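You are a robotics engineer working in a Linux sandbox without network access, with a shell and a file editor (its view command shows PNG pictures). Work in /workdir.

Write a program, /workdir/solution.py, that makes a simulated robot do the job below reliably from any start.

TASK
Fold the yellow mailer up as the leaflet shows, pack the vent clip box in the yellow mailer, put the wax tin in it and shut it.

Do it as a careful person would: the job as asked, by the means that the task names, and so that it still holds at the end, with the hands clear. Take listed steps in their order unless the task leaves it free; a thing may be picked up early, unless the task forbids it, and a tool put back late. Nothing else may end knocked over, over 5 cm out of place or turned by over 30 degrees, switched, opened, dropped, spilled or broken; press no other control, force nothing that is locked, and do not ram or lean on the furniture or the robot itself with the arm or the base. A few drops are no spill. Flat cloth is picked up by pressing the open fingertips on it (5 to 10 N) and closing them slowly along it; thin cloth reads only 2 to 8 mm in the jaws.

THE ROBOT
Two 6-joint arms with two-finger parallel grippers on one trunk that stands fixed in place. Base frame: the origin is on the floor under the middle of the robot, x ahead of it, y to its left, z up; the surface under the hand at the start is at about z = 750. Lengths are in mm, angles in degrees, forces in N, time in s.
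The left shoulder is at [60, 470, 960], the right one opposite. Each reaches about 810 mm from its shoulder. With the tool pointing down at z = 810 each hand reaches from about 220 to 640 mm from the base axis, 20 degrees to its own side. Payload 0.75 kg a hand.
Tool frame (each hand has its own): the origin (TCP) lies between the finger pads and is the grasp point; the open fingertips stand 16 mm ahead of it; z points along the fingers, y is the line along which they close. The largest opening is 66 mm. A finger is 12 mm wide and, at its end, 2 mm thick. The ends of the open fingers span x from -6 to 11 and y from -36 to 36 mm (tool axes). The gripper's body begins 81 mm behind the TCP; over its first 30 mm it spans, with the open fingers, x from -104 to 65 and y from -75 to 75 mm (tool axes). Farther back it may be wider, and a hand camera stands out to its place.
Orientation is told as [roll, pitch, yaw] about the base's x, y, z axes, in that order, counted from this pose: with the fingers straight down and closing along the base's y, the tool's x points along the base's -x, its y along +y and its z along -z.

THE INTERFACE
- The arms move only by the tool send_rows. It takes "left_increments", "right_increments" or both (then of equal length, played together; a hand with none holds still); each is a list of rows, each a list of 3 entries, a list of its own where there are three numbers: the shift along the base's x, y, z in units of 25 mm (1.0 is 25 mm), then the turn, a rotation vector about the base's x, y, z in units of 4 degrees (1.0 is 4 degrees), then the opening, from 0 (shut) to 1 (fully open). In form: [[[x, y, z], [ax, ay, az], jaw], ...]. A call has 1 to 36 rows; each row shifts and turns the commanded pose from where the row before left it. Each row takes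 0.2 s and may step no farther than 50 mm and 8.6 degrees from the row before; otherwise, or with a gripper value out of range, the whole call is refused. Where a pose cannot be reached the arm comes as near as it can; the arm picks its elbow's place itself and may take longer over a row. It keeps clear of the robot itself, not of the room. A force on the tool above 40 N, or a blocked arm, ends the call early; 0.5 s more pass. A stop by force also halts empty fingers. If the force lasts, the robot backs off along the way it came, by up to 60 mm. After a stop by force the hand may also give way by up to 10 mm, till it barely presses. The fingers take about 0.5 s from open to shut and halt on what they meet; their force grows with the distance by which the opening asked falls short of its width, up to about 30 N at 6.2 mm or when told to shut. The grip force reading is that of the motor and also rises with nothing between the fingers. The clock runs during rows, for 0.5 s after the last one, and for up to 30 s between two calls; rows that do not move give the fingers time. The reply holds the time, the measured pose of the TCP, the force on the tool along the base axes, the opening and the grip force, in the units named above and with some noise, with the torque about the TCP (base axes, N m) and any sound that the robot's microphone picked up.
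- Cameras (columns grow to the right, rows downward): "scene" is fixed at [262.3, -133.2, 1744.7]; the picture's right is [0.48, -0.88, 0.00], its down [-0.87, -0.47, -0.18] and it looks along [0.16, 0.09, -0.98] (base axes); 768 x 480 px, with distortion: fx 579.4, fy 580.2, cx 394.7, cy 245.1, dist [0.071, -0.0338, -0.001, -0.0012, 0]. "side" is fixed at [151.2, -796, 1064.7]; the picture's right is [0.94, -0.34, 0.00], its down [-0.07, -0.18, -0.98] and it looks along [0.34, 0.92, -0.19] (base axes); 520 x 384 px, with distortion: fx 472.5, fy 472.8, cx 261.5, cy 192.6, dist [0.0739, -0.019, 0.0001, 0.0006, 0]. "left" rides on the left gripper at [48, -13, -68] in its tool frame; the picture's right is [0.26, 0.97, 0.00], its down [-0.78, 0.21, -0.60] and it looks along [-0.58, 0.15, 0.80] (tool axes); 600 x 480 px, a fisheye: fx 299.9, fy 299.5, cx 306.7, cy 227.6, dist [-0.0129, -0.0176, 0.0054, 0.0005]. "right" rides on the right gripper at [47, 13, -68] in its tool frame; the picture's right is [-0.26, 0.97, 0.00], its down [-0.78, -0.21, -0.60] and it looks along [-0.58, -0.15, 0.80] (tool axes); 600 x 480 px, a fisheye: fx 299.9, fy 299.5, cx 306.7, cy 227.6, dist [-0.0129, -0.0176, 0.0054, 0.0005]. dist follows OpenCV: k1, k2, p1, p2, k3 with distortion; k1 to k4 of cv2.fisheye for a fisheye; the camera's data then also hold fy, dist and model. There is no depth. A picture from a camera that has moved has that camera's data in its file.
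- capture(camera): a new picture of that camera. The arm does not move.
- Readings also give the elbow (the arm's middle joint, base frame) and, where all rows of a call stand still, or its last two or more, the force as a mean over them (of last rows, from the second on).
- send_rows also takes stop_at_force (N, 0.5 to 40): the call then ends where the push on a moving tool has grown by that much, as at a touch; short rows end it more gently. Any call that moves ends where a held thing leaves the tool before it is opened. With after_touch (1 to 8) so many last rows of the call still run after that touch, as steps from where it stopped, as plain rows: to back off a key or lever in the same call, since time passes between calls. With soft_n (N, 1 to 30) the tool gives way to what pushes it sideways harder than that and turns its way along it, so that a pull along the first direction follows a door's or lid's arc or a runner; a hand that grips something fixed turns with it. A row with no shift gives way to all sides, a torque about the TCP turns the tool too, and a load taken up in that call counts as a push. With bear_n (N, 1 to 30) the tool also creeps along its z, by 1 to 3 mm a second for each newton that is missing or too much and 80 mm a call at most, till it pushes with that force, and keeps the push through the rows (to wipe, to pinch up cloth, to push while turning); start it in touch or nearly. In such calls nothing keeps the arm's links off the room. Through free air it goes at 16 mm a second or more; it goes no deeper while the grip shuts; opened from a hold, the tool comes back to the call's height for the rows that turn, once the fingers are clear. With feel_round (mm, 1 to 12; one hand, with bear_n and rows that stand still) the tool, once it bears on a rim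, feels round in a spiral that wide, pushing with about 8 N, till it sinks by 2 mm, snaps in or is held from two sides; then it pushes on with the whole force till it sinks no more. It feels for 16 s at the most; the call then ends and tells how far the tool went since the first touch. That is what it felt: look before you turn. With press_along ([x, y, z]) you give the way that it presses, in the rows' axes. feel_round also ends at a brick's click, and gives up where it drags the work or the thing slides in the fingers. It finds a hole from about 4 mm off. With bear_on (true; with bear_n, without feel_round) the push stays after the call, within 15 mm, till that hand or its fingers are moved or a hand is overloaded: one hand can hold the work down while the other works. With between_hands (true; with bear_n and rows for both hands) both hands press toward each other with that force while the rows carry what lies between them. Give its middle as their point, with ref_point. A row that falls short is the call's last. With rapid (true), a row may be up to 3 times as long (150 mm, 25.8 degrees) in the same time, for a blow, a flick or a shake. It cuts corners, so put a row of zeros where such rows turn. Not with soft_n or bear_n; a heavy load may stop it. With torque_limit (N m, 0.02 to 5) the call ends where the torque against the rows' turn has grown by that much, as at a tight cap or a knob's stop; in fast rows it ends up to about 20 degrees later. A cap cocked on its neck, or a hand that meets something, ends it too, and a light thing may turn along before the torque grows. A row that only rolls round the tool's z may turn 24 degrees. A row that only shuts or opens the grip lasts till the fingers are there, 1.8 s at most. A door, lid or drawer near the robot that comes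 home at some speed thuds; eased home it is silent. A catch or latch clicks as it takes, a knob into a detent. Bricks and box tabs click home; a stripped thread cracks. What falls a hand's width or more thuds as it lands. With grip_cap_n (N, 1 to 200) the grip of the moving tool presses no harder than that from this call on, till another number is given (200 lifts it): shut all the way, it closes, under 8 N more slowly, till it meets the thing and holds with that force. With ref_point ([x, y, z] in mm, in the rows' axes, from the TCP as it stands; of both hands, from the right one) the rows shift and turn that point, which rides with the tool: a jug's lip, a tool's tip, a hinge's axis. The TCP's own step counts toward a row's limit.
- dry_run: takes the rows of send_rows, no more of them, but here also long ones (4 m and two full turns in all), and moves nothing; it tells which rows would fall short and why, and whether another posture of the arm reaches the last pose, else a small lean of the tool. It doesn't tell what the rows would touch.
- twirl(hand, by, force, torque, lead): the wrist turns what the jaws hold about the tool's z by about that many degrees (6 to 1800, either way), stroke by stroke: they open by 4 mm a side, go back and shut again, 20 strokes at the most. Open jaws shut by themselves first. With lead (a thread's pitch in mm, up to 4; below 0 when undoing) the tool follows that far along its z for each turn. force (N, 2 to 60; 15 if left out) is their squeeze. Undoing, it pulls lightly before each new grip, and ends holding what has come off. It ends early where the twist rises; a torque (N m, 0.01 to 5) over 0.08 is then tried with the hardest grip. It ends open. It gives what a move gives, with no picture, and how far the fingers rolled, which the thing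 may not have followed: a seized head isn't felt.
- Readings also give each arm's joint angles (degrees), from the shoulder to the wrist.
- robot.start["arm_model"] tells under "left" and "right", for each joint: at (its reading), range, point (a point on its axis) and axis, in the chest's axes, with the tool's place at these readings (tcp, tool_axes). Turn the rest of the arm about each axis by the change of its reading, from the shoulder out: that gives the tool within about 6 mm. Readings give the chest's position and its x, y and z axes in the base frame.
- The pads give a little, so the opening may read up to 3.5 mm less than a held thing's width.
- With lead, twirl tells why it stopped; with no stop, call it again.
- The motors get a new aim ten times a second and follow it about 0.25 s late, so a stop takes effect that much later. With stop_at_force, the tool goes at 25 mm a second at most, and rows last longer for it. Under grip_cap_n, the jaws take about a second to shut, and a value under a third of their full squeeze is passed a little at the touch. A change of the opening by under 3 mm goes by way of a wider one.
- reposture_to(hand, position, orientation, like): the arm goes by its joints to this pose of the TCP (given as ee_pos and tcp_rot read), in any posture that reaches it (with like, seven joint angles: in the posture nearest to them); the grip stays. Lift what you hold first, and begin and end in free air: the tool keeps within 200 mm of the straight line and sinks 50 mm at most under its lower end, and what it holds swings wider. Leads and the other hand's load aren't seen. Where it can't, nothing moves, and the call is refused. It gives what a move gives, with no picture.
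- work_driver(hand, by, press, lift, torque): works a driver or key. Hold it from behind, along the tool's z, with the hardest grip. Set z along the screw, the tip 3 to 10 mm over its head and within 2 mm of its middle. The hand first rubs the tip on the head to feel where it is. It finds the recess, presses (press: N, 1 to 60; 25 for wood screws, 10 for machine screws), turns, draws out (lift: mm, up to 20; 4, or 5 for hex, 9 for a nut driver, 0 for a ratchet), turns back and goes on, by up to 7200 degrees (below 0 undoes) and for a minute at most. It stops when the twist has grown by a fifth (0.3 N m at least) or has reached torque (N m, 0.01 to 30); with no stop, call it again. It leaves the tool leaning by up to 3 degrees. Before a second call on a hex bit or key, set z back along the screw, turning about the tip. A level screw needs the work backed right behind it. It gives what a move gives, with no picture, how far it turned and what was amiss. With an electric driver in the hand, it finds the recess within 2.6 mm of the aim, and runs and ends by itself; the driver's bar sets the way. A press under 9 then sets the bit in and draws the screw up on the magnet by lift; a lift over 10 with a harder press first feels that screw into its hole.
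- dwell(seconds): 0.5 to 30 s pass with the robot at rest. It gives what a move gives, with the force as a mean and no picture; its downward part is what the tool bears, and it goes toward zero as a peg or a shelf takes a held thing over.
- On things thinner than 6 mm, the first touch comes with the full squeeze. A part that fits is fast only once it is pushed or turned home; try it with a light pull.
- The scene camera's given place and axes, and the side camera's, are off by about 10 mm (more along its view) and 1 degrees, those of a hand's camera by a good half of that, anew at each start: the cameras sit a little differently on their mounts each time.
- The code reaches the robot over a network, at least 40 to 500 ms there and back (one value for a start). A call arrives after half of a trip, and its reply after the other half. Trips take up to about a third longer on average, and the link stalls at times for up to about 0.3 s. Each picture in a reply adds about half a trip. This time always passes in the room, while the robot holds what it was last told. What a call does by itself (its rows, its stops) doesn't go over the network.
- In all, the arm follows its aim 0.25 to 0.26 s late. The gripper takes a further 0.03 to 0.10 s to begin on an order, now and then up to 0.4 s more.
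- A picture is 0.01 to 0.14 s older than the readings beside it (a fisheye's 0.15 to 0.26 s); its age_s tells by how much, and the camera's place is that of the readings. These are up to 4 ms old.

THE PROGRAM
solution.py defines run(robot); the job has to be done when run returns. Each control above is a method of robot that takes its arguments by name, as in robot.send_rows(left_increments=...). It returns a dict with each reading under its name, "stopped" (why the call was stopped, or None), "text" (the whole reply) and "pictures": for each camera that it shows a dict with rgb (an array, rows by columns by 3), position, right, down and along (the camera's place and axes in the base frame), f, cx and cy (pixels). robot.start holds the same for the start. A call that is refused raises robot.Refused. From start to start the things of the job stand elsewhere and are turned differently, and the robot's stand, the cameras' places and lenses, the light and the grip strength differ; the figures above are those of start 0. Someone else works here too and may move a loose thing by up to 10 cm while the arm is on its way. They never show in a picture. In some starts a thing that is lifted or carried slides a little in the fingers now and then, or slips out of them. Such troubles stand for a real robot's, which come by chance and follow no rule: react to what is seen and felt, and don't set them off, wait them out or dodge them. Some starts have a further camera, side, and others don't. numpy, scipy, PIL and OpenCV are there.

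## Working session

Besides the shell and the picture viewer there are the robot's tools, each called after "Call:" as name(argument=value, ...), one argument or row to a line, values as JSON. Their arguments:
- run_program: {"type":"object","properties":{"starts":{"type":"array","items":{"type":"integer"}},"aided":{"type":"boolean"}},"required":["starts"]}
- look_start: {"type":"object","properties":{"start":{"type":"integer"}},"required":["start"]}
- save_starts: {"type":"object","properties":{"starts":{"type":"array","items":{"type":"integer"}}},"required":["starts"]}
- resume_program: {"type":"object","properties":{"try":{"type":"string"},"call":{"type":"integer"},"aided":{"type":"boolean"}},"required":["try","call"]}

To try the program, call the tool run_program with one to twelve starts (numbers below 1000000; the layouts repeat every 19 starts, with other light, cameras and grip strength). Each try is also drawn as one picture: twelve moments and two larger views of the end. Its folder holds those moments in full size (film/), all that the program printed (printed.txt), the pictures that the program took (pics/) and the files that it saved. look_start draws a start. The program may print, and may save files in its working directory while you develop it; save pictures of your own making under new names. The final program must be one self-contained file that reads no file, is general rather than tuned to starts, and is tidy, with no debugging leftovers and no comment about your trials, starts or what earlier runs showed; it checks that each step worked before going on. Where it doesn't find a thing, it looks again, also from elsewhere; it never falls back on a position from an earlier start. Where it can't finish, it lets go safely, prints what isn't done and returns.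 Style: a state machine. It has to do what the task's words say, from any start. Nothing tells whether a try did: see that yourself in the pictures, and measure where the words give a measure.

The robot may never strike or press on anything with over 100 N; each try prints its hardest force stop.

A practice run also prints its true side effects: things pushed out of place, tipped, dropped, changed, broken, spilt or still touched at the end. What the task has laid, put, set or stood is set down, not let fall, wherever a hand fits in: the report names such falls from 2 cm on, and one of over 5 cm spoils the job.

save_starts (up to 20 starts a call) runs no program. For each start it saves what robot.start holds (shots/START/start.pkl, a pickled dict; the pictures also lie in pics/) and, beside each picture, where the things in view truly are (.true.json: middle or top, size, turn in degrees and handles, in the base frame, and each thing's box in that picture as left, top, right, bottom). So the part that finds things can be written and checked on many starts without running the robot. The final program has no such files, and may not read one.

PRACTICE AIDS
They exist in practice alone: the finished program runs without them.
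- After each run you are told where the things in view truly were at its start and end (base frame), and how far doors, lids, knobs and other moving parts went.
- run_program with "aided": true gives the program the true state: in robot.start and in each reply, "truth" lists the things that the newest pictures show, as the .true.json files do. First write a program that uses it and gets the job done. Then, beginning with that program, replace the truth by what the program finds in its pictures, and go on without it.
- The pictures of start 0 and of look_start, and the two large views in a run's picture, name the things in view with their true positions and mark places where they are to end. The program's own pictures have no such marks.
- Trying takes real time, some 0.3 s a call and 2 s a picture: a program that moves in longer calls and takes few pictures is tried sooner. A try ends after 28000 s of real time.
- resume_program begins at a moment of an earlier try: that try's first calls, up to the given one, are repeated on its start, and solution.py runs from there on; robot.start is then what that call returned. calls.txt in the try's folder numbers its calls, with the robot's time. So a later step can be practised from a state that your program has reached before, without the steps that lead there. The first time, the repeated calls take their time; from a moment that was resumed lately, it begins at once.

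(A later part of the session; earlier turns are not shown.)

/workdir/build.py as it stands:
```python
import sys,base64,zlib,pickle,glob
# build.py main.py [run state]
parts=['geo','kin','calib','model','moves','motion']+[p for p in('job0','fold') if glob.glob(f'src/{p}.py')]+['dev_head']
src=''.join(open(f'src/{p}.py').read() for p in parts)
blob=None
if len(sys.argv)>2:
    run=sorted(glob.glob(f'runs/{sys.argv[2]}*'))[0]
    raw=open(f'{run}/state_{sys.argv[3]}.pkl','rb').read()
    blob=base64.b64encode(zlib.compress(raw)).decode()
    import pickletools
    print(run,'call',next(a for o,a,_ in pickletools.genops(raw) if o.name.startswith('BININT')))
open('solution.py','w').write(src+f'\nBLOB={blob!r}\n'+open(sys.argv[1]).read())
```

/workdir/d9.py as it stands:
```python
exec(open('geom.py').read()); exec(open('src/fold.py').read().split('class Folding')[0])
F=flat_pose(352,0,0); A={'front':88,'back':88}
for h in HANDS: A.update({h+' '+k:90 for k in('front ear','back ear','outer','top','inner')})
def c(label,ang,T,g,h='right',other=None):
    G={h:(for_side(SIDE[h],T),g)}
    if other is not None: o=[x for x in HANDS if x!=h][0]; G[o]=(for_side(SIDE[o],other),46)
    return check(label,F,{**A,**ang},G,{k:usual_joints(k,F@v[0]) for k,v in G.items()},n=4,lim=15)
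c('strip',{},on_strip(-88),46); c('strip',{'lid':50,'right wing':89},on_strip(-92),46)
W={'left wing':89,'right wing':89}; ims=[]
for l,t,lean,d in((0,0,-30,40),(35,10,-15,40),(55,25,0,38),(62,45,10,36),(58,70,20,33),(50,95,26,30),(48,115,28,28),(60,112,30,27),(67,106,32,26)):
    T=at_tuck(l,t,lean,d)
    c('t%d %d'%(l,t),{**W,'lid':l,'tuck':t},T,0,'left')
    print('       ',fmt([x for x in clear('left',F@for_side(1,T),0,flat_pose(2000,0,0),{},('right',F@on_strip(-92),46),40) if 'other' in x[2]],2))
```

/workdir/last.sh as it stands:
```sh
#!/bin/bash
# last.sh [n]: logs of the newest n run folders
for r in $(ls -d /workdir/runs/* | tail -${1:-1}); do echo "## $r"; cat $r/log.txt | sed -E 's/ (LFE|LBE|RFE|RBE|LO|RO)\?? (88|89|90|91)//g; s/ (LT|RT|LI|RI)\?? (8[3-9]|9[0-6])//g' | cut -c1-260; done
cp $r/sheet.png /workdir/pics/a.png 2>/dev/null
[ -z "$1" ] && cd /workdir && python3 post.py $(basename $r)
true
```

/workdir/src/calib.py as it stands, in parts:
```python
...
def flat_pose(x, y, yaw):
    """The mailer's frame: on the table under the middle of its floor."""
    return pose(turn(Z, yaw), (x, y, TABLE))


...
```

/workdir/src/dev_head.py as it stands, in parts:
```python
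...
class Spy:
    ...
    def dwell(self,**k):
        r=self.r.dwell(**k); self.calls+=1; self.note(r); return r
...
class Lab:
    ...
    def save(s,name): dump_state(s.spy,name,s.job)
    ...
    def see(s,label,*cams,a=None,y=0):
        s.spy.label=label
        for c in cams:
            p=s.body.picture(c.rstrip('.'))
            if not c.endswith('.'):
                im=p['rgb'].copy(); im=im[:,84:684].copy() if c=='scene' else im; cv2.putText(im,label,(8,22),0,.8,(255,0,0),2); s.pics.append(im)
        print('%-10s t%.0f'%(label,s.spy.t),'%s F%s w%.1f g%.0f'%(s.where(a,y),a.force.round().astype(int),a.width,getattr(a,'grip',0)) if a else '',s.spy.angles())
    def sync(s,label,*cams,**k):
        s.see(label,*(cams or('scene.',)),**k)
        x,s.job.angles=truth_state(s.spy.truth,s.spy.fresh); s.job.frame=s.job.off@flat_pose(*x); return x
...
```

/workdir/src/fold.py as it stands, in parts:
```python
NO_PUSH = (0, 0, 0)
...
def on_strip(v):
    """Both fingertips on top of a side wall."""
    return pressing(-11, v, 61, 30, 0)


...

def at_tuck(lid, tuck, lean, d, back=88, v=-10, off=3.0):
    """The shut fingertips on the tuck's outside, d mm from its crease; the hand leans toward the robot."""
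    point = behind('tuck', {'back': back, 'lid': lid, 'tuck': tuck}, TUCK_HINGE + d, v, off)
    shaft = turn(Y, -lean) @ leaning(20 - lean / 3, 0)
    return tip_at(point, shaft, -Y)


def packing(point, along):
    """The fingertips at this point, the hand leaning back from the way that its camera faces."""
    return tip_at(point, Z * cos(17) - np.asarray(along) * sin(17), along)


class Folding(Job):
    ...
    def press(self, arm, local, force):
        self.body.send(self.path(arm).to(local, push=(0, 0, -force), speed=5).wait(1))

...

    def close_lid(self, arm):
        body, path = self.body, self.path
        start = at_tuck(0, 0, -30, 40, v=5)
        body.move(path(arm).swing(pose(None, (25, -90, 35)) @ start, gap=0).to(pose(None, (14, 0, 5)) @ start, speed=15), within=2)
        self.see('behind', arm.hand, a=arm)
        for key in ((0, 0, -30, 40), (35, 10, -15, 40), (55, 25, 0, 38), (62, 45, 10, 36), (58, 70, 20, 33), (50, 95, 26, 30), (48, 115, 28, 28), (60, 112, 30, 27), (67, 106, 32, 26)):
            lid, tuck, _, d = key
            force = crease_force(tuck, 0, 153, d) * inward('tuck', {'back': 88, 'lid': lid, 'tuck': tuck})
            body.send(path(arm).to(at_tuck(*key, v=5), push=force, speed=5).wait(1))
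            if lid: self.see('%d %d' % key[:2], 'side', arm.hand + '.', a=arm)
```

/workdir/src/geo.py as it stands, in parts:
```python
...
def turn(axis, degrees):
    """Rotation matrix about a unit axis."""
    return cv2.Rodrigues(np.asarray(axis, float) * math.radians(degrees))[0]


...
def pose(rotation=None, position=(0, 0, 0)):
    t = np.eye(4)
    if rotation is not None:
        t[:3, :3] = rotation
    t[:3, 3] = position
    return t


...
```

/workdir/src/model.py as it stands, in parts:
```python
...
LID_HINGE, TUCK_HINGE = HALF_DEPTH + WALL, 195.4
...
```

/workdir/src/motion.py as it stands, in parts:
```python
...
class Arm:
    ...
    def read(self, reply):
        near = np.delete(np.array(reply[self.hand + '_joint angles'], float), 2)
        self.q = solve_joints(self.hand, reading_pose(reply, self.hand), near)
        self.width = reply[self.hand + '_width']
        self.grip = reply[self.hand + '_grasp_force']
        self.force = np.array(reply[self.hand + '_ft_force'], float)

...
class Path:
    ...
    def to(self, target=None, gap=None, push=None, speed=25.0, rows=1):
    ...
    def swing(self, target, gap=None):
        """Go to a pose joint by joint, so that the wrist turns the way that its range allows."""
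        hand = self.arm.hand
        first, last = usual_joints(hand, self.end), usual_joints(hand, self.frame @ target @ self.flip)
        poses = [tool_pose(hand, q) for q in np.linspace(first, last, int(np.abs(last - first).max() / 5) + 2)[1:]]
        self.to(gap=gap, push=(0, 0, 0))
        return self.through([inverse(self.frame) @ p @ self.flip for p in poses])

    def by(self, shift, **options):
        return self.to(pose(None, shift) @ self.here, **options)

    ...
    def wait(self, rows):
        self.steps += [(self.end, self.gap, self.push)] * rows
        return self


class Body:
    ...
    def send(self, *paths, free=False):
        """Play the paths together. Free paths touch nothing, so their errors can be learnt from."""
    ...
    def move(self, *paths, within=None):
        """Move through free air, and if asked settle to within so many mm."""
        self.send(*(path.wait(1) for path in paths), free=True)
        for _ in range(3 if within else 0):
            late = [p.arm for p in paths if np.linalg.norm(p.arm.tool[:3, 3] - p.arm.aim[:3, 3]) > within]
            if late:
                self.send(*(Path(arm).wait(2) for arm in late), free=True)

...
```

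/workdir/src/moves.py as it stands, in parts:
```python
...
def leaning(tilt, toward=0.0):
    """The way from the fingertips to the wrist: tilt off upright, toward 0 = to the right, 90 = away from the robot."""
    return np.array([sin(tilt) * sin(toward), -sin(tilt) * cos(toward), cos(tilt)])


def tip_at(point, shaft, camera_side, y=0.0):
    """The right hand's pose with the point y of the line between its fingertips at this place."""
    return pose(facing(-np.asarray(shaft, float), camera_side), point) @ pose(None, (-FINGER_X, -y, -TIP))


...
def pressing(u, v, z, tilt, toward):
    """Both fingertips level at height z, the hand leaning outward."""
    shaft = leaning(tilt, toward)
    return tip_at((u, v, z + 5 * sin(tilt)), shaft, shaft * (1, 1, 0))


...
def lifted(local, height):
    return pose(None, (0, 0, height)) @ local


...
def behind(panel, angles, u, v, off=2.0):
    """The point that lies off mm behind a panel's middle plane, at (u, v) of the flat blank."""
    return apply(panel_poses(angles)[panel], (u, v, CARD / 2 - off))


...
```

Call:
resume_program(
  try="043_start14",
  call=247,
  aided=true,
)

```text
start 14: the program ran to its end; ended at 662 s after 56 calls; force stops 0; side effects: mailer lid is still touched; mailer left side is still touched; mailer left roll is still touched; picture: runs/044_start14/film.png
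truly, at the start (base frame, mm): yellow mailer middle [370.0, 50.0, 751.0], turned -90.0 degrees; vent clip box middle [470.0, 282.0, 758.0], turned 16.0 degrees; yellow mailer inside top [374.0, 50.0, 753.0], turned -90.0 degrees; wax tin middle [354.0, -222.0, 758.0], turned -72.0 degrees; yellow mailer left inner wall middle [370.0, 238.0, 751.0], turned to -0.0 degrees (shut 90.0, open 0.0); yellow mailer left wall top middle [370.0, 206.0, 751.0], turned to -0.0 degrees (shut 90.0, open 0.0); yellow mailer left outer wall middle [370.0, 173.0, 751.0], turned to -0.0 degrees (shut 90.0, open 0.0); yellow mailer left front ear middle [296.0, 160.0, 751.0], turned to -0.0 degrees (shut 90.0, open 0.0); yellow mailer left back ear middle [445.0, 160.0, 751.0], turned to 0.0 degrees (shut 90.0, open 0.0); yellow mailer right front ear middle [296.0, -60.0, 751.0], turned to -0.0 degrees (shut 90.0, open 0.0); yellow mailer right outer wall middle [370.0, -73.0, 751.0], turned to -0.0 degrees (shut 90.0, open 0.0); yellow mailer right wall top middle [370.0, -106.0, 751.0], turned to -0.0 degrees (shut 90.0, open 0.0); pivot cap middle [315.0, 415.0, 756.0], turned -90.0 degrees; yellow mailer right inner wall middle [370.0, -138.0, 751.0], turned to -0.0 degrees (shut 90.0, open 0.0); yellow mailer front wall middle [294.0, 50.0, 751.0], turned to 0.0 degrees (shut 90.0, open 0.0); yellow mailer left lid wing middle [520.0, 153.0, 751.0], turned to 0.0 degrees (shut 90.0, open 0.0)
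truly, at the end (base frame, mm): yellow mailer middle [356.0, -6.0, 751.0], turned -93.0 degrees; vent clip box middle [361.0, 26.0, 761.0], turned -2.0 degrees; wax tin middle [419.0, -204.0, 758.0], turned -65.0 degrees; yellow mailer left wall top middle [360.0, 83.0, 811.0], turned to 84.1 degrees (shut 90.0, open 0.0); yellow mailer lid middle [357.0, -6.0, 820.0], turned to 76.2 degrees (shut 90.0, open 0.0); yellow mailer left lid wing middle [356.0, 74.0, 799.0], turned to 96.1 degrees (shut 90.0, open 0.0); yellow mailer tuck flap middle [288.0, -3.0, 835.0], turned to 1.4 degrees (shut 90.0, open 0.0); yellow mailer left outer wall middle [360.0, 87.0, 781.0], turned to 90.4 degrees (shut 90.0, open 0.0); yellow mailer front wall middle [308.0, -4.0, 781.0], turned to 87.0 degrees (shut 90.0, open 0.0); yellow mailer back wall middle [401.0, -8.0, 781.0], turned to 91.3 degrees (shut 90.0, open 0.0); yellow mailer right lid wing middle [349.0, -88.0, 799.0], turned to 88.7 degrees (shut 90.0, open 0.0); yellow mailer right wall top middle [352.0, -96.0, 811.0], turned to 84.4 degrees (shut 90.0, open 0.0); yellow mailer right inner wall middle [352.0, -92.0, 782.0], turned to 94.8 degrees (shut 90.0, open 0.0); yellow mailer right front ear middle [324.0, -95.0, 780.0], turned to 89.4 degrees (shut 90.0, open 0.0); yellow mailer right outer wall middle [352.0, -100.0, 781.0], turned to 89.5 degrees (shut 90.0, open 0.0); yellow mailer right back ear middle [377.0, -97.0, 779.0], turned to 89.4 degrees (shut 90.0, open 0.0)
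truly, parts that move: yellow mailer left inner wall turns from 90 (shut) to 0 (open) degrees: -0 at the start, -0 to 95.2 on the way, 95.2 at the end; yellow mailer left wall top turns from 90 (shut) to 0 (open) degrees: -0 at the start, -0 to 84.1 on the way, 84.1 at the end; yellow mailer left outer wall turns from 90 (shut) to 0 (open) degrees: -0 at the start, -0 to 90.4 on the way, 90.4 at the end; yellow mailer left front ear turns from 90 (shut) to 0 (open) degrees: -0 at the start, -0 to 89.3 on the way, 89.3 at the end; yellow mailer left back ear turns from 90 (shut) to 0 (open) degrees: 0 at the start, 0 to 90.1 on the way, 90.1 at the end; yellow mailer right front ear turns from 90 (shut) to 0 (open) degrees: -0 at the start, -0 to 89.4 on the way, 89.4 at the end; yellow mailer right outer wall turns from 90 (shut) to 0 (open) degrees: -0 at the start, -0 to 89.5 on the way, 89.5 at the end; yellow mailer right wall top turns from 90 (shut) to 0 (open) degrees: -0 at the start, -0 to 84.4 on the way, 84.4 at the end
```

```bash
cd /workdir; ./last.sh
```

```text
## /workdir/runs/044_start14
start      t0  M[355.8  -4.2  -3.3] F? 87 B 88 RW 87
left       t565  M[356.1  -5.1  -3.1] F? 88 B? 87 RW 87
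lid        t577 [ 52.6 -22.1 133. ] F[-4 -2 14] w1.8 g33 M[356.3  -5.2  -3. ] F 87 B 88 RW 87
behind     t585 [ 70.8 110.7 111.1] F[-13   6   3] w9.6 g0 M[356.3  -5.3  -3. ] F? 88 B 87 RW 87
w152       t592 [ 46.3  55.5 109.1] F[ 9 -5 -7] w10.3 g3 M[354.5  -6.1  -1.7   1.5   0.1   2.2] F? 86 B 87 LID 3 LW 165 RW 87
wing       t603  M[354.4  -5.5  -1.5] F? 87 B 87 LW 96 RW 87
== state wing2 call 265
left       t610  M[355.5  -5.   -2.2] F? 87 B? 87 LW 96 RW 87
strip      t622 [-15.   97.4  58.5] F[-1  2 27] w45.1 g0 M[355.5  -5.1  -2.2] F 87 B 87 LW 96 RW 87
== state strip call 275
behind     t629 [ 69.6   6.  195.1] F[-14 -11  -2] w0.2 g25 M[355.5  -5.4  -2.2] F 87 B 87 LW 96 RW 87
35 10      t636 [-17.6   3.4 169.8] F[12 11  0] w0.2 g26 M[355.4  -5.8  -2.6] F 87 B 91 LID 30 TUCK 3 LW 96 RW 87
55 25      t641 [-54.7   6.1 129.2] F[ 8 11  0] w0.2 g26 M[355.3  -5.8  -2.7] F 87 B 91 LID 56 TUCK 3 LW 96 RW 88
62 45      t645 [-64.6   5.6 100.9] F[1 3 5] w0.2 g26 M[355.3  -6.   -2.7] F 87 B 91 LID 70 TUCK 3 LW 96 RW 88
58 70      t648 [-51.2   1.   91.9] F[-3 -5  3] w0.2 g26 M[355.3  -6.1  -2.7] F 87 B 91 LID 73 TUCK 2 LW 96 RW 89
50 95      t651 [-31.6   2.3  98.4] F[-5 -8  2] w0.2 g25 M[355.7  -6.   -2.5] F 87 B 88 LID 67 LW 96 RW 88
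48 115     t654 [-4.9 -5.3 98.9] F[-3 -9  1] w0.2 g25 M[355.7  -6.1  -2.5] F 87 B 88 LID 59 LW 96 RW 88
60 112     t657 [-9.8 -4.3 87.2] F[2 1 6] w0.2 g26 M[355.7  -6.   -2.6] F 87 B 91 LID 68 LW 96 RW 88
67 106     t660 [-13.3  -4.2  78. ] F[ 1 -1  5] w0.2 g26 M[355.7  -6.1  -2.5] F 87 B 91 LID 76 LW 96 RW 89
== state tucked call 303
  ~251 start l: f-b-tuck 3@0/17  
  ~267 wing r: f+b-tuck 1@0/17  
```

View /workdir/pics/a.png

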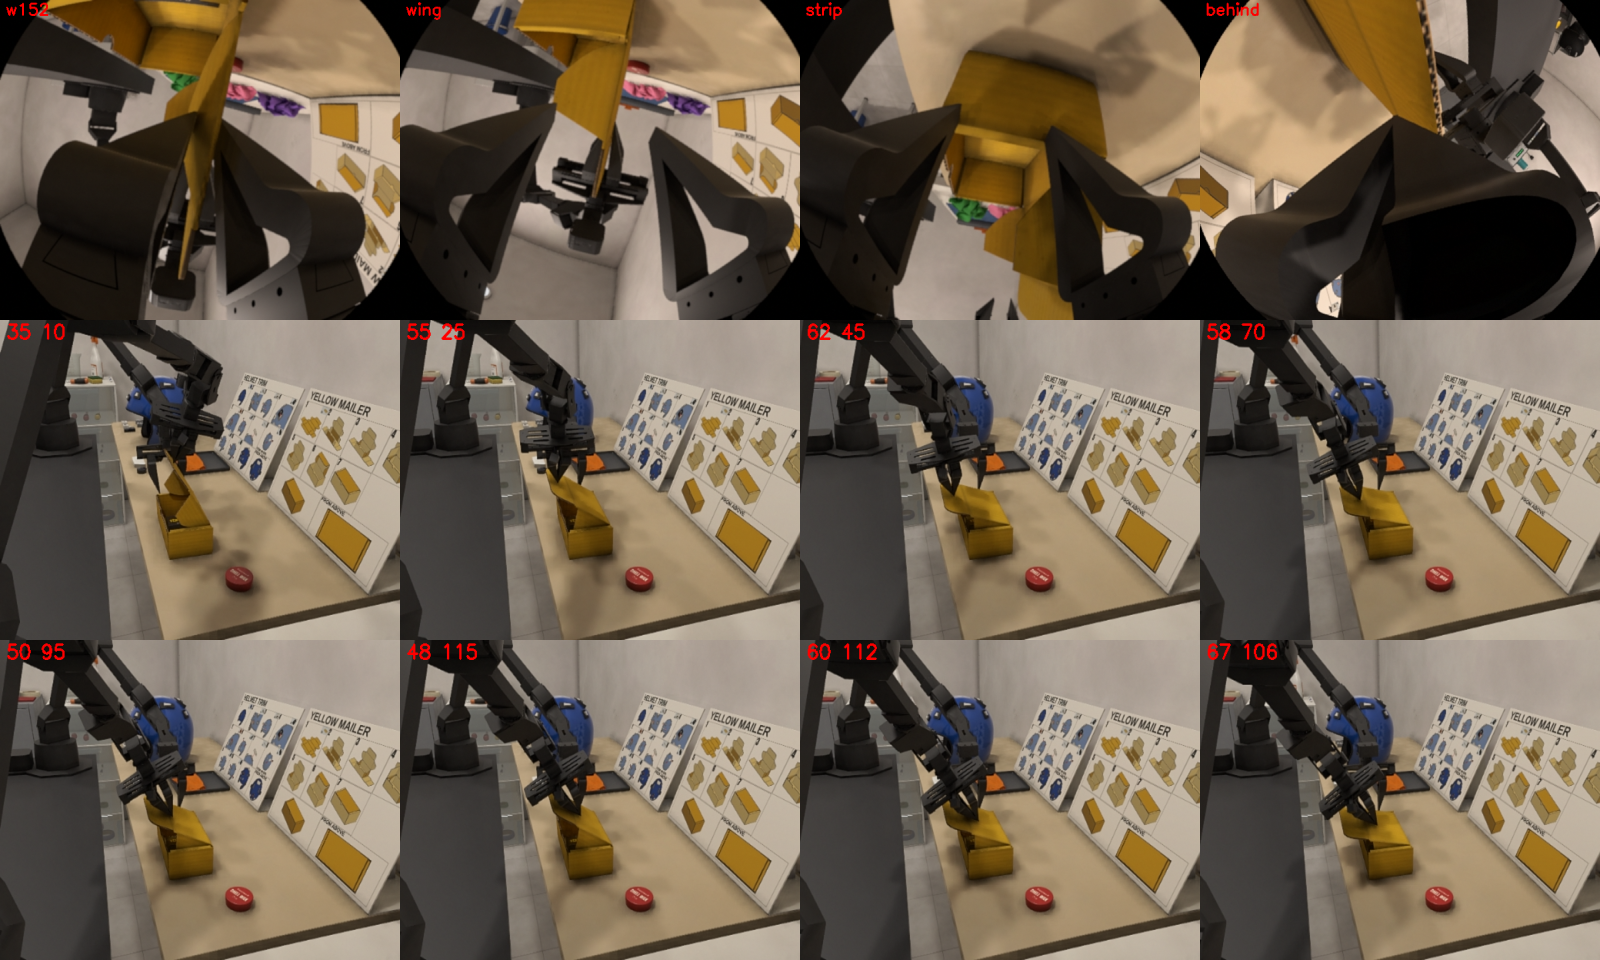

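```bash
cd /workdir; python3 - <<'E'
s=open('src/fold.py').read()
a=s.index('def at_tuck('); b=s.index('def packing(')
s=s[:a]+'''def on_tuck(lid, tuck, d=28):
    """A point on the tuck's outside, d mm from its crease."""
    return behind('tuck', {'back': 90, 'lid': lid, 'tuck': tuck}, TUCK_HINGE + d, 0, 2.0)


def on_top(lid, off=2.0):
    """A point on the lid's outside."""
    return behind('lid', {'back': 90, 'lid': lid}, TUCK_HINGE - 27, 0, off)


def lid_hand(point, lean, y):
    """The hand above the lid, closing along the mailer's depth and leaning toward the robot."""
    return tip_at(point, turn(Y, -lean) @ leaning(14, 0), -Y, y)


def on_corner(lid, tuck, hover=0.0):
    """Pose and gap with the near fingertip on the tuck and the far one on the lid."""
    near, far = on_tuck(lid, tuck), on_top(lid, 2.0 + hover)
    line = far - near
    return lid_hand((near + far) / 2, math.degrees(math.atan2(line[2], line[0])), 0), np.linalg.norm(line)


'''+s[b:]
a=s.index('    def close_lid(')
s=s[:a]+'''    def close_lid(self, arm):
        body, path = self.body, self.path
        gap = 54
        start = lid_hand(on_tuck(-2, 0), -32, gap / 2 + 1.5)
        body.move(path(arm).swing(pose(None, (25, -90, 35)) @ start, gap=gap).to(pose(None, (12, 0, 4)) @ start, speed=15), within=2)
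        down = path(arm).to(start, speed=6)
        for lid, lean in ((15, -25), (30, -16), (45, -8), (60, 0), (75, 4), (86, 6)):
            down.to(lid_hand(on_tuck(lid, 2), lean, gap / 2 + 1), speed=12)
        body.send(down.wait(1))
        self.see('down', 'side', arm.hand + '.', a=arm)
        for lid, tuck, hover, push in ((87, 15, 4, (0, 0, -5)), (86, 35, 3, (2, 0, -6)), (81, 55, 3, (4, 0, -4)), (72, 72, 2, (5, 0, -2)), (60, 86, 1, (5, 0, -2)), (49, 100, 0, (4, 0, -2)),
                                       (47, 118, 0, (2, 0, -1)), (58, 117, 0, (2, 0, -1)), (66, 112, 0, (1, 0, -2))):
            place, gap = on_corner(lid, tuck, hover)
            body.send(path(arm).to(place, gap=gap, push=push, speed=4).wait(1))
            self.see('%d %d' % (lid, tuck), 'side' + '.' * (tuck == 15), arm.hand + '.', a=arm)
        self.save('tucked')
        home = path(arm)
        for lid, lean, gap in ((68, 18, 44), (76, 12, 54), (86, 10, 54), (91, 10, 54)):
            home.to(lid_hand(on_top(lid), lean, -gap / 2 - 0.7), gap=gap, push=(0, 0, -3), speed=4)
        body.send(home.wait(2))
        self.see('home', 'side', arm.hand + '.', a=arm)
        self.save('home')
'''
open('src/fold.py','w').write(s)
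E
cat > d12.py <<'E'
exec(open('d9.py').read().split("c('strip',{}")[0])
W={'left wing':92,'right wing':92,'back':90}
def k(l,t,T,g): c('%d %d'%(l,t),{**W,'lid':l,'tuck':t},T,g,'right',on_strip(-92))
for l,lean in ((-2,-32),(15,-25),(45,-8),(86,6)): k(l,0,lid_hand(on_tuck(l,0),lean,28),54)
for l,t,h in ((87,15,4),(81,55,3),(60,86,1),(47,118,0),(66,112,0)): k(l,t,*on_corner(l,t,h))
for l,lean,g in ((68, 18, 44), (76, 12, 54), (91, 10, 54)): k(l,90+(90-l)*.7,lid_hand(on_top(l),lean,-g/2-.7),g)
E
python3 d12.py | grep ' r q' | cut -c1-170
cat > exp27.py <<'E'
def main(lab,body,L,R):
    job=lab.job; path=job.path; lab.sync('start','left.','right.')
    job.close_lid(R)
    body.robot.dwell(seconds=8)
    body.move(path(R).by((0,0,40),push=NO_PUSH,speed=5)); lab.see('off','side',a=R)
    body.robot.dwell(seconds=20); lab.see('later','side',a=R)
E
python3 build.py exp27.py 044 strip
```

```text
-2 0      r q[ 41  67  12  34 113 -34] !! | f+-tuck[223  -5] -0
15 0      r q[ 45  65  12  29 109 -34] !! | f+-tuck[223  -5] -0
45 0      r q[ 53  38  64  15  72 -40] | f+-tuck[223  -5] -1; d405-other d405 14
86 0      r q[ 62  33  85   2  46 -30] | f+-tuck[223  -5] -1; d405-other d405 1; f--lid[176  -8] 7; d405-other mount 9
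87 15     r q[ 63  34  87  -2  43 -27] | f+-tuck[223  -5] -1; f--lid[172  -6] 2; d405-other d405 7
81 55     r q[ 67  32  93 -25  36  -8] | f+-tuck[223  -5] -1; f--lid[168  -6] 2; f+-front[-93 -10] 9
60 86     r q[ 63  31  87 -10  43 -22] | f+-tuck[223  -3] -0; f--lid[168  -4] 0; d405-other d405 3; d405-other mount 13
47 118    r q[ 63  31  86 -13  43 -22] | d405-other d405 -4; f--lid[168  -2] -0; f+-tuck[223   1] -0; f--tuck[195  23] 15
66 112    r q[ 70  32  95 -46  36  10] | f--lid[168  -4] -0; f+-tuck[223  -1] -0; f+-front[-105  -16] 9
68 105    r q[ 65  31  90 -16  39 -17] | f--lid[168  -4] -1; f+-tuck[225  -9] 8; f+-front[-105  -10] 9; d405-other d405 14
76 99     r q[ 64  32  88  -6  42 -24] | f--lid[168  -4] -0; d405-other d405 11; f+-front[-99  -7] 13
91 89     r q[ 63  34  88  -4  41 -26] | f--lid[170  -4] -1; d405-other d405 10
runs/044_start14 call 275
```

Call:
resume_program(
  try="044_start14",
  call=275,
  aided=true,
)

```text
start 14: the program ran to its end; ended at 705 s after 44 calls; force stops 0; side effects: mailer flap is still touched; picture: runs/045_start14/film.png
truly, at the start (base frame, mm): yellow mailer middle [370.0, 50.0, 751.0], turned -90.0 degrees; vent clip box middle [470.0, 282.0, 758.0], turned 16.0 degrees; yellow mailer inside top [374.0, 50.0, 753.0], turned -90.0 degrees; wax tin middle [354.0, -222.0, 758.0], turned -72.0 degrees; yellow mailer left inner wall middle [370.0, 238.0, 751.0], turned to -0.0 degrees (shut 90.0, open 0.0); yellow mailer left wall top middle [370.0, 206.0, 751.0], turned to -0.0 degrees (shut 90.0, open 0.0); yellow mailer left outer wall middle [370.0, 173.0, 751.0], turned to -0.0 degrees (shut 90.0, open 0.0); yellow mailer left front ear middle [296.0, 160.0, 751.0], turned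 to -0.0 degrees (shut 90.0, open 0.0); yellow mailer left back ear middle [445.0, 160.0, 751.0], turned to 0.0 degrees (shut 90.0, open 0.0); yellow mailer right front ear middle [296.0, -60.0, 751.0], turned to -0.0 degrees (shut 90.0, open 0.0); yellow mailer right outer wall middle [370.0, -73.0, 751.0], turned to -0.0 degrees (shut 90.0, open 0.0); yellow mailer right wall top middle [370.0, -106.0, 751.0], turned to -0.0 degrees (shut 90.0, open 0.0); pivot cap middle [315.0, 415.0, 756.0], turned -90.0 degrees; yellow mailer right inner wall middle [370.0, -138.0, 751.0], turned to -0.0 degrees (shut 90.0, open 0.0); yellow mailer front wall middle [294.0, 50.0, 751.0], turned to 0.0 degrees (shut 90.0, open 0.0); yellow mailer left lid wing middle [520.0, 153.0, 751.0], turned to 0.0 degrees (shut 90.0, open 0.0)
truly, at the end (base frame, mm): yellow mailer middle [370.0, 3.0, 751.0], turned -90.0 degrees; vent clip box middle [378.0, 33.0, 761.0], turned 3.0 degrees; yellow mailer inside top [374.0, 3.0, 753.0], turned -90.0 degrees; wax tin middle [419.0, -204.0, 758.0], turned -65.0 degrees; yellow mailer left outer wall middle [370.0, 96.0, 781.0], turned to 89.5 degrees (shut 90.0, open 0.0); yellow mailer left wall top middle [370.0, 93.0, 811.0], turned to 84.1 degrees (shut 90.0, open 0.0); yellow mailer left inner wall middle [370.0, 89.0, 783.0], turned to 95.1 degrees (shut 90.0, open 0.0); yellow mailer left lid wing middle [380.0, 83.0, 835.0], turned to 94.9 degrees (shut 90.0, open 0.0); yellow mailer tuck flap middle [355.0, 3.0, 905.0], turned to 1.7 degrees (shut 90.0, open 0.0); yellow mailer lid middle [396.0, 3.0, 847.0], turned to 40.4 degrees (shut 90.0, open 0.0); yellow mailer front wall middle [322.0, 3.0, 781.0], turned to 86.9 degrees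 (shut 90.0, open 0.0); yellow mailer right lid wing middle [379.0, -81.0, 835.0], turned to 87.0 degrees (shut 90.0, open 0.0); yellow mailer back wall middle [419.0, 2.0, 781.0], turned to 84.4 degrees (shut 90.0, open 0.0); yellow mailer right wall top middle [369.0, -88.0, 811.0], turned to 83.7 degrees (shut 90.0, open 0.0); yellow mailer right back ear middle [398.0, -88.0, 781.0], turned to 89.3 degrees (shut 90.0, open 0.0); yellow mailer right inner wall middle [369.0, -84.0, 783.0], turned to 95.5 degrees (shut 90.0, open 0.0)
truly, parts that move: yellow mailer left inner wall turns from 90 (shut) to 0 (open) degrees: -0 at the start, -0 to 95.2 on the way, 95.1 at the end; yellow mailer left wall top turns from 90 (shut) to 0 (open) degrees: -0 at the start, -0 to 84.1 on the way, 84.1 at the end; yellow mailer left outer wall turns from 90 (shut) to 0 (open) degrees: -0 at the start, -0 to 90.4 on the way, 89.5 at the end; yellow mailer left front ear turns from 90 (shut) to 0 (open) degrees: -0 at the start, -0 to 90.1 on the way, 90.1 at the end; yellow mailer left back ear turns from 90 (shut) to 0 (open) degrees: 0 at the start, 0 to 90.1 on the way, 89.3 at the end; yellow mailer right front ear turns from 90 (shut) to 0 (open) degrees: -0 at the start, -0 to 89.3 on the way, 89.3 at the end; yellow mailer right outer wall turns from 90 (shut) to 0 (open) degrees: -0 at the start, -0 to 89.5 on the way, 89.5 at the end; yellow mailer right wall top turns from 90 (shut) to 0 (open) degrees: -0 at the start, -0 to 83.7 on the way, 83.7 at the end
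```

```bash
cd /workdir; ./last.sh
```

```text
## /workdir/runs/045_start14
start      t0  M[355.4  -6.1  -2.2] F 87 B 87 LW 95 RW 87
   ! 282 right hand out of reach, approached as far as the arm can: row 6 (row 6: the arm is stretched; short by 3.0 mm and 0.0 degrees)
down       t636 [ 46.8 -27.6 156. ] F[-1 -2  3] w53.3 g0 M[373.8   4.4   1.7] F 87 B 84 LID 40 LW 95 RW 87
87 15      t639 [ 43.3 -32.7 129.6] F[18 15  0] w55.6 g0 M[373.4   4.1   1.5] F 87 B? 84 LID 41 LW 95 RW 87
86 35      t642 [ 54.6 -33.9 137.2] F[16 15  0] w55.6 g0 M[373.4   3.9   1.5] F 87 B 84 LID 40 LW 95 RW 87
81 55      t645 [ 66.1 -37.1 143.8] F[16 14  0] w52.5 g0 M[373.4   3.9   1.5] F 87 B 84 LID 40 LW 95 RW 87
72 72      t648 [ 75.3 -31.9 174.1] F[-15 -14  -4] w48.4 g0 M[373.4   3.8   1.5] F 87 B 84 LID 40 LW 95 RW 87
   ! 297 right hand out of reach, approached as far as the arm can: row 4 (row 4: the arm is stretched; short by 3.0 mm and 1.0 degrees)
60 86      t651 [ 80.4 -29.3 184.7] F[-6 -5  0] w45.1 g0 M[373.4   3.6   1.5] F 87 B 84 LID 40 LW 95 RW 87
   ! 300 right hand out of reach, approached as far as the arm can: row 1 (row 1: the arm is stretched; short by 3.0 mm and 1.0 degrees)
49 100     t654 [ 80.4 -30.6 181.5] F[-5 -4  0] w42.0 g0 M[373.4   3.6   1.5] F 87 B 84 LID 40 LW 95 RW 87
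47 118     t658 [ 77.6 -29.8 177.8] F[17 16  2] w31.8 g0 M[373.4   3.6   1.5] F 87 B 84 LID 40 LW 95 RW 87
58 117     t661 [ 70.6 -32.8 155.6] F[13 13  1] w31.8 g0 M[373.4   3.6   1.5] F 87 B 84 LID 40 LW 95 RW 87
66 112     t664 [ 64.4 -36.4 140.9] F[ 6  7 -2] w34.5 g0 M[373.4   3.6   1.5] F 87 B 84 LID 40 LW 95 RW 87
== state tucked call 311
home       t670 [ 38.2 -29.8 133.8] F[0 0 3] w53.7 g0 M[373.4   3.5   1.6] F 87 B? 84 LID 44 LW 95 RW 87
== state home call 314
off        t683 [ 39.9 -24.8 177.9] F[ 0  0 -5] w53.7 g0 M[369.8   2.8  -0.3] F 87 B 84 LID 40 LW 95 RW 87
later      t704 [ 39.9 -24.8 177.9] F[ 0  0 -5] w53.7 g0 M[369.7   2.7  -0.3] F 87 B 84 LID 40 LW 95 RW 87
  ~278 start r:  q[ 40  66  12  34 113 -34] !! 
  ~282 start r: d405-other d405 -7@22/26 q[ 44  65  12  29 108 -33] !! 
  ~285 down r: d405-other d405 4@0/3  
  ~297 72 72 r: d405-other d405 3@4/6  
  ~300 60 86 r: d405-other d405 -10@2/5  
  ~303 49 100 r: d405-other d405 -11@0/4  
  ~306 47 118 r: d405-other d405 1@0/6  
```

View /workdir/pics/a.png

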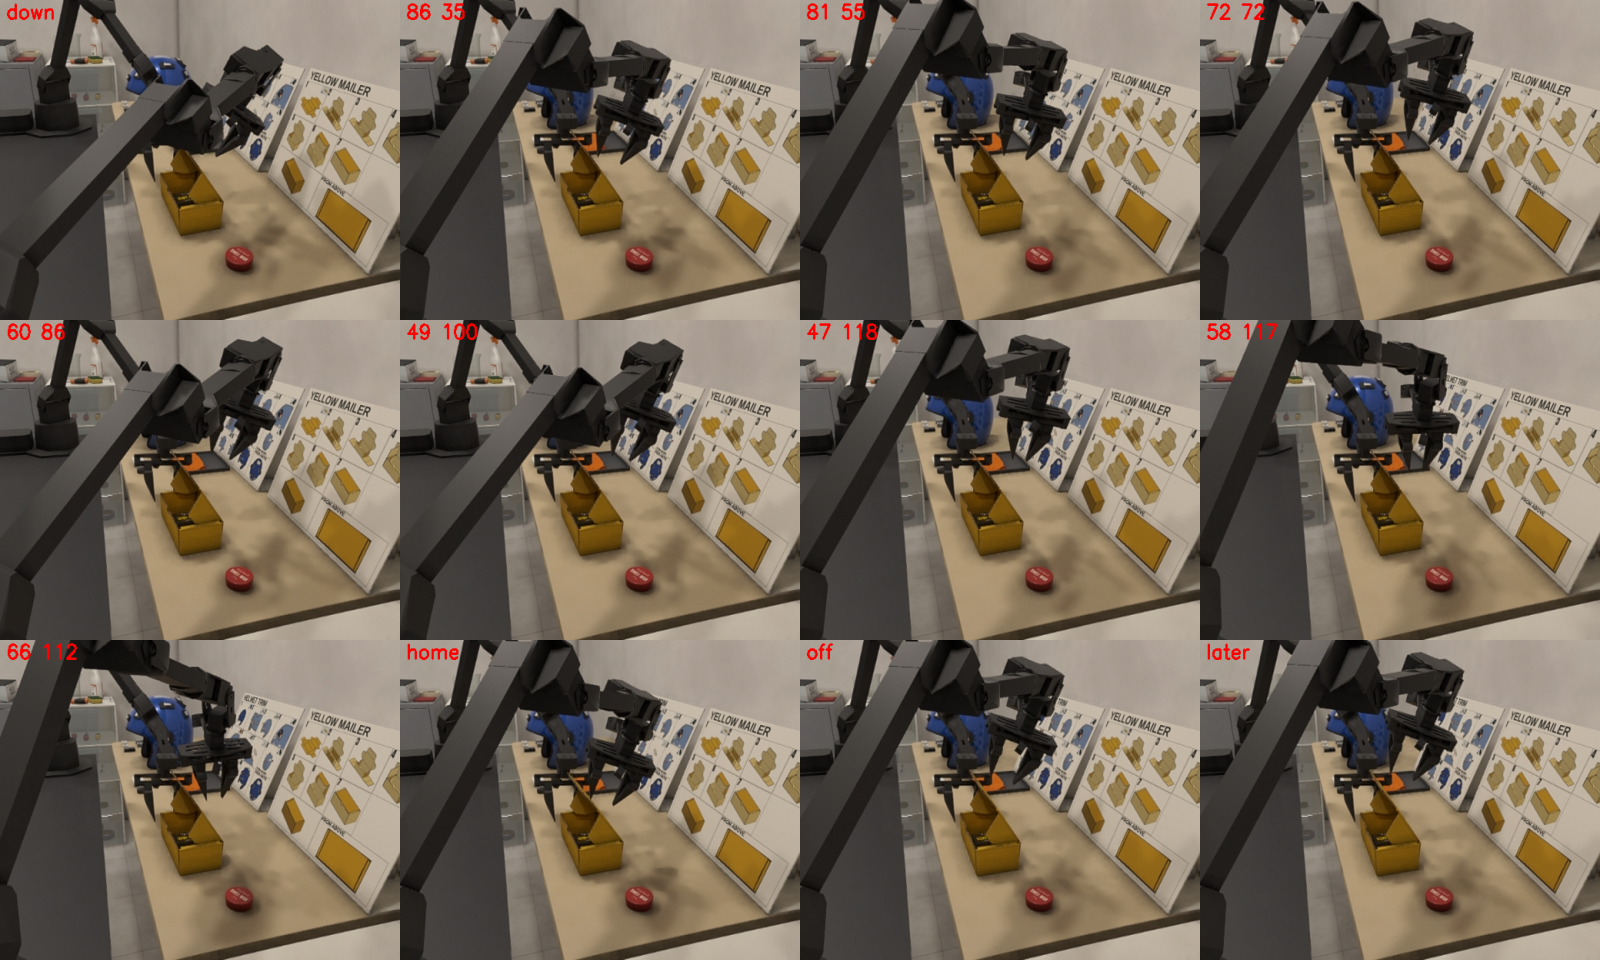

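```bash
cd /workdir; python3 - <<'E'
s=open('src/fold.py').read()
s=s.replace("return pressing(-11, v, 61, 30, 0)","return pressing(-11, v, 61, 44, 0)")
s=s.replace("""def lid_hand(point, lean, y):""","""def lid_hand(point, lean, y, out=16):""").replace("turn(Y, -lean) @ leaning(14, 0), -Y, y)","turn(Y, -lean) @ leaning(out, 0), -Y, y)")
a=s.index("        gap = 54\n"); b=s.index("        body.send(down.wait(1))")
s=s[:a]+'''        start = lid_hand(on_tuck(-2, 0, 40), -26, 1.5, 32)
        body.move(path(arm).swing(pose(None, (15, -90, 25)) @ start, gap=0).to(pose(None, (10, 0, 4)) @ start, speed=15), within=2)
        down = path(arm).to(start, speed=6)
        for lid, d, lean, out, gap in ((15, 38, -20, 28, 0), (30, 35, -13, 24, 0), (45, 32, -6, 20, 15), (60, 30, 0, 16, 35), (75, 28, 4, 16, 54), (86, 28, 6, 16, 54)):
            down.to(lid_hand(on_tuck(lid, 2, d), lean, gap / 2 + 1, out), gap=gap, speed=12)
'''+s[b:]
open('src/fold.py','w').write(s)
E
cat > d12.py <<'E'
exec(open('d9.py').read().split("c('strip',{}")[0])
F=flat_pose(360,0,0)
W={'left wing':92,'right wing':92,'back':90}
def k(l,t,T,g): c('%d %d'%(l,t),{**W,'lid':l,'tuck':t},T,g,'right',on_strip(-92))
start = lid_hand(on_tuck(-2, 0, 40), -26, 1.5, 32)
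k(0,0,pose(None, (15, -90, 25)) @ start,0);k(0,0,pose(None, (10, 0, 4)) @ start,0)
for l,d,lean,out,g in ((15, 38, -20, 28, 0), (30, 35, -13, 24, 0), (45, 32, -6, 20, 15), (60, 30, 0, 16, 35), (86, 28, 6, 16, 54)): k(l,0,lid_hand(on_tuck(l,0,d),lean,g/2+1,out),g)
for l,t,h in ((81,55,3),(60,86,1),(47,118,0),(66,112,0)): k(l,t,*on_corner(l,t,h))
E
python3 d12.py | cut -c1-150 | awk 'NR==2||NR==12||NR%2==1'
```

```text
0 0       r q[ 31  36  60  40  88 -55] | 
0 0       l q[  39   25  116   78   34 -118] | f+-left outer[ 10 152] 0; f+-left top[ 10 152] 0; f--left outer[-37 152] 0; f--left top[-36 152] 0
0 0       r q[ 39  51  37  40  89 -43] | f--tuck[229  -7] 10; f+-tuck[249 -25] 11
15 0      r q[ 44  39  59  34  77 -47] | f+-tuck[231  -5] -1; f--tuck[231  -3] -0
30 0      r q[ 49  33  69  27  69 -46] | f+-tuck[229  -5] -1; f--tuck[227  -5] -0
45 0      r q[ 54  31  75  19  62 -42] | f+-tuck[227  -5] -1; f--tuck[215  -5] 6; f--lid[195 -11] 15
60 0      r q[ 58  32  79  10  57 -37] | f+-tuck[225  -5] -1; f--tuck[197 -11] 11; f--lid[195 -11] 12
60 0      l q[  39   25  116   78   34 -118] | f+-left outer[ 10 152] 0; f+-left top[ 10 152] 0; f--left outer[-37 152] 0; f--left top[-36 152] 0
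86 0      r q[ 60  33  86   4  44 -33] | f+-tuck[223  -5] -1; f--lid[176  -8] 6; d405-other d405 9
81 55     r q[ 66  32  94 -24  33  -9] | f+-tuck[223  -5] -1; f--lid[168  -6] 1; f+-front[-93 -10] 9
60 86     r q[ 62  31  88  -8  40 -25] | f+-tuck[223  -3] -0; f--lid[168  -4] -0; d405-other d405 10
47 118    r q[ 62  31  87 -11  40 -24] | f--lid[168  -2] -0; f+-tuck[225  -5] -0; d405-other d405 14; f--tuck[195  22] 15
66 112    r q[ 69  31  96 -47  32  10] | f--lid[168  -2] -0; f+-tuck[225  -5] -0; f+-front[-105  -16] 9
```

```bash
cd /workdir; sed -i "s/TUCK_HINGE + d, 0, 2.0)/TUCK_HINGE + d, -14, 2.0)/; s/TUCK_HINGE - 27, 0, off)/TUCK_HINGE - 27, -14, off)/" src/fold.py
cat > exp27.py <<'E'
def main(lab,body,L,R):
    job=lab.job; path=job.path; lab.sync('start','left.','right.')
    body.move(path(L).by((0,0,15),push=NO_PUSH,speed=5)); lab.sync('up','left.')
    body.move(path(L).to(lifted(on_strip(-90),10),speed=8),within=1.5); job.press(L,on_strip(-90),22); lab.sync('strip','left.','right.',a=L); lab.save('strip')
    job.close_lid(R)
    body.robot.dwell(seconds=8)
    body.move(path(R).by((0,0,40),push=NO_PUSH,speed=5)); lab.see('off','side',a=R)
    body.robot.dwell(seconds=20); lab.see('later','side',a=R)
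E
python3 build.py exp27.py 044 strip
```

```text
runs/044_start14 call 275
```

Call:
resume_program(
  try="044_start14",
  call=275,
  aided=true,
)

```text
start 14: the program ran to its end; ended at 711 s after 47 calls; force stops 0; side effects: mailer flap is still touched; picture: runs/046_start14/film.png
truly, at the start (base frame, mm): yellow mailer middle [370.0, 50.0, 751.0], turned -90.0 degrees; vent clip box middle [470.0, 282.0, 758.0], turned 16.0 degrees; yellow mailer inside top [374.0, 50.0, 753.0], turned -90.0 degrees; wax tin middle [354.0, -222.0, 758.0], turned -72.0 degrees; yellow mailer left inner wall middle [370.0, 238.0, 751.0], turned to -0.0 degrees (shut 90.0, open 0.0); yellow mailer left wall top middle [370.0, 206.0, 751.0], turned to -0.0 degrees (shut 90.0, open 0.0); yellow mailer left outer wall middle [370.0, 173.0, 751.0], turned to -0.0 degrees (shut 90.0, open 0.0); yellow mailer left front ear middle [296.0, 160.0, 751.0], turned to -0.0 degrees (shut 90.0, open 0.0); yellow mailer left back ear middle [445.0, 160.0, 751.0], turned to 0.0 degrees (shut 90.0, open 0.0); yellow mailer right front ear middle [296.0, -60.0, 751.0], turned to -0.0 degrees (shut 90.0, open 0.0); yellow mailer right outer wall middle [370.0, -73.0, 751.0], turned to -0.0 degrees (shut 90.0, open 0.0); yellow mailer right wall top middle [370.0, -106.0, 751.0], turned to -0.0 degrees (shut 90.0, open 0.0); pivot cap middle [315.0, 415.0, 756.0], turned -90.0 degrees; yellow mailer right inner wall middle [370.0, -138.0, 751.0], turned to -0.0 degrees (shut 90.0, open 0.0); yellow mailer front wall middle [294.0, 50.0, 751.0], turned to 0.0 degrees (shut 90.0, open 0.0); yellow mailer left lid wing middle [520.0, 153.0, 751.0], turned to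 0.0 degrees (shut 90.0, open 0.0)
truly, at the end (base frame, mm): yellow mailer middle [359.0, -6.0, 751.0], turned -91.0 degrees; vent clip box middle [363.0, 27.0, 761.0], turned -1.0 degrees; wax tin middle [419.0, -204.0, 758.0], turned -65.0 degrees; yellow mailer tuck flap middle [293.0, -4.0, 843.0], turned to 13.1 degrees (shut 90.0, open 0.0); yellow mailer left outer wall middle [361.0, 88.0, 781.0], turned to 89.6 degrees (shut 90.0, open 0.0); yellow mailer left wall top middle [361.0, 84.0, 811.0], turned to 84.1 degrees (shut 90.0, open 0.0); yellow mailer left inner wall middle [361.0, 80.0, 783.0], turned to 95.2 degrees (shut 90.0, open 0.0); yellow mailer left lid wing middle [357.0, 74.0, 805.0], turned to 95.2 degrees (shut 90.0, open 0.0); yellow mailer lid middle [361.0, -6.0, 825.0], turned to 69.4 degrees (shut 90.0, open 0.0); yellow mailer front wall middle [313.0, -5.0, 781.0], turned to 91.2 degrees (shut 90.0, open 0.0); yellow mailer right lid wing middle [353.0, -88.0, 805.0], turned to 88.5 degrees (shut 90.0, open 0.0); yellow mailer right wall top middle [357.0, -96.0, 811.0], turned to 84.5 degrees (shut 90.0, open 0.0); yellow mailer right front ear middle [331.0, -95.0, 779.0], turned to 89.4 degrees (shut 90.0, open 0.0); yellow mailer right inner wall middle [357.0, -92.0, 782.0], turned to 94.8 degrees (shut 90.0, open 0.0); yellow mailer back wall middle [404.0, -7.0, 781.0], turned to 91.3 degrees (shut 90.0, open 0.0); yellow mailer right outer wall middle [356.0, -99.0, 781.0], turned to 89.6 degrees (shut 90.0, open 0.0)
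truly, parts that move: yellow mailer left inner wall turns from 90 (shut) to 0 (open) degrees: -0 at the start, -0 to 95.2 on the way, 95.2 at the end; yellow mailer left wall top turns from 90 (shut) to 0 (open) degrees: -0 at the start, -0 to 84.1 on the way, 84.1 at the end; yellow mailer left outer wall turns from 90 (shut) to 0 (open) degrees: -0 at the start, -0 to 90.4 on the way, 89.6 at the end; yellow mailer left front ear turns from 90 (shut) to 0 (open) degrees: -0 at the start, -0 to -0 on the way, -0 at the end; yellow mailer left back ear turns from 90 (shut) to 0 (open) degrees: 0 at the start, 0 to 90.1 on the way, 89.8 at the end; yellow mailer right front ear turns from 90 (shut) to 0 (open) degrees: -0 at the start, -0 to 89.4 on the way, 89.4 at the end; yellow mailer right outer wall turns from 90 (shut) to 0 (open) degrees: -0 at the start, -0 to 89.6 on the way, 89.6 at the end; yellow mailer right wall top turns from 90 (shut) to 0 (open) degrees: -0 at the start, -0 to 84.5 on the way, 84.5 at the end
```

```bash
cd /workdir; ./last.sh
```

```text
## /workdir/runs/046_start14
start      t0  M[355.4  -6.   -2.2] F 87 B 87 LW 95 RW 87
up         t625  M[355.6  -6.1  -2.2] F 87 B 87 LW 95 RW 87
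strip      t629 [-15.4  95.7  58.3] F[-1  2 24] w46.4 g0 M[355.4  -6.4  -2.3] F 87 B 87 LW 95 RW 87
== state strip call 283
down       t639 [-43.9 -11.7  75.7] F[2 2 6] w54.1 g0 M[355.2  -6.8  -2.5] F 87 B 91 LID 84 TUCK 3 LW 95 RW 89
87 15      t643 [-44.7 -12.7  64.7] F[ 1  2 11] w55.9 g0 M[355.2  -6.8  -2.4] F 88 B 91 LID 87 TUCK 14 LW 95 RW 89
86 35      t646 [-44.8 -12.5  66.5] F[-1  4  7] w55.0 g1 M[355.2  -6.8  -2.6] F 88 B? 91 LID 87 TUCK 20 LW 95 RW 89
81 55      t649 [-42.6 -12.2  67.5] F[-3  4  4] w52.5 g2 M[356.3  -6.6  -2.2] F 91 B 88 LID 90 TUCK 23 LW 95 RW 89
72 72      t652 [-26.  -17.3  75.2] F[-2  0 -5] w48.6 g0 M[358.5  -7.1  -1. ] F 91 B 88 LID 90 TUCK 11 LW 95 RW 89
60 86      t655 [-14.9 -19.2  90.5] F[-1  0 -5] w44.1 g1 M[358.8  -7.1  -0.7] F 91 B 89 LID 78 TUCK 10 LW 95 RW 89
49 100     t659 [ -7.2 -20.   98.6] F[-6 -8  1] w37.8 g0 M[358.8  -7.1  -0.8] F 91 B 90 LID 69 TUCK 10 LW 95 RW 88
47 118     t663 [ -6.6 -16.3 102.3] F[ 5  9 -3] w32.3 g0 M[358.6  -7.1  -0.9] F 91 B 90 LID 67 TUCK 10 LW 95 RW 88
58 117     t666 [-14.  -15.4  89.6] F[2 1 4] w32.3 g0 M[358.5  -7.1  -1. ] F 91 B 90 LID 78 TUCK 10 LW 95 RW 89
66 112     t670 [-20.5 -16.6  78.4] F[2 2 4] w33.6 g0 M[358.5  -7.2  -1. ] F 91 B 91 LID 87 TUCK 10 LW 95 RW 89
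== state tucked call 314
home       t675 [-38.3 -16.4  60.9] F[ 0 -2 16] w53.3 g0 M[359.1  -6.8  -1.1] F 91 B? 91 LID 87 TUCK 25 LW 95 RW 89
== state home call 317
off        t688 [-43.  -13.1  96.8] F[ 0  0 -5] w53.7 g0 M[358.8  -6.   -1.3] F 91 B? 91 LID 72 TUCK 13 LW 95 RW 89
later      t710 [-43.  -13.1  96.8] F[ 0  0 -5] w53.7 g0 M[358.6  -6.   -1.4] F 91 B 91 LID 69 TUCK 13 LW 95 RW 88
  ~284 strip r: f+-tuck 4@12/14; f--tuck 5@12/14  
```

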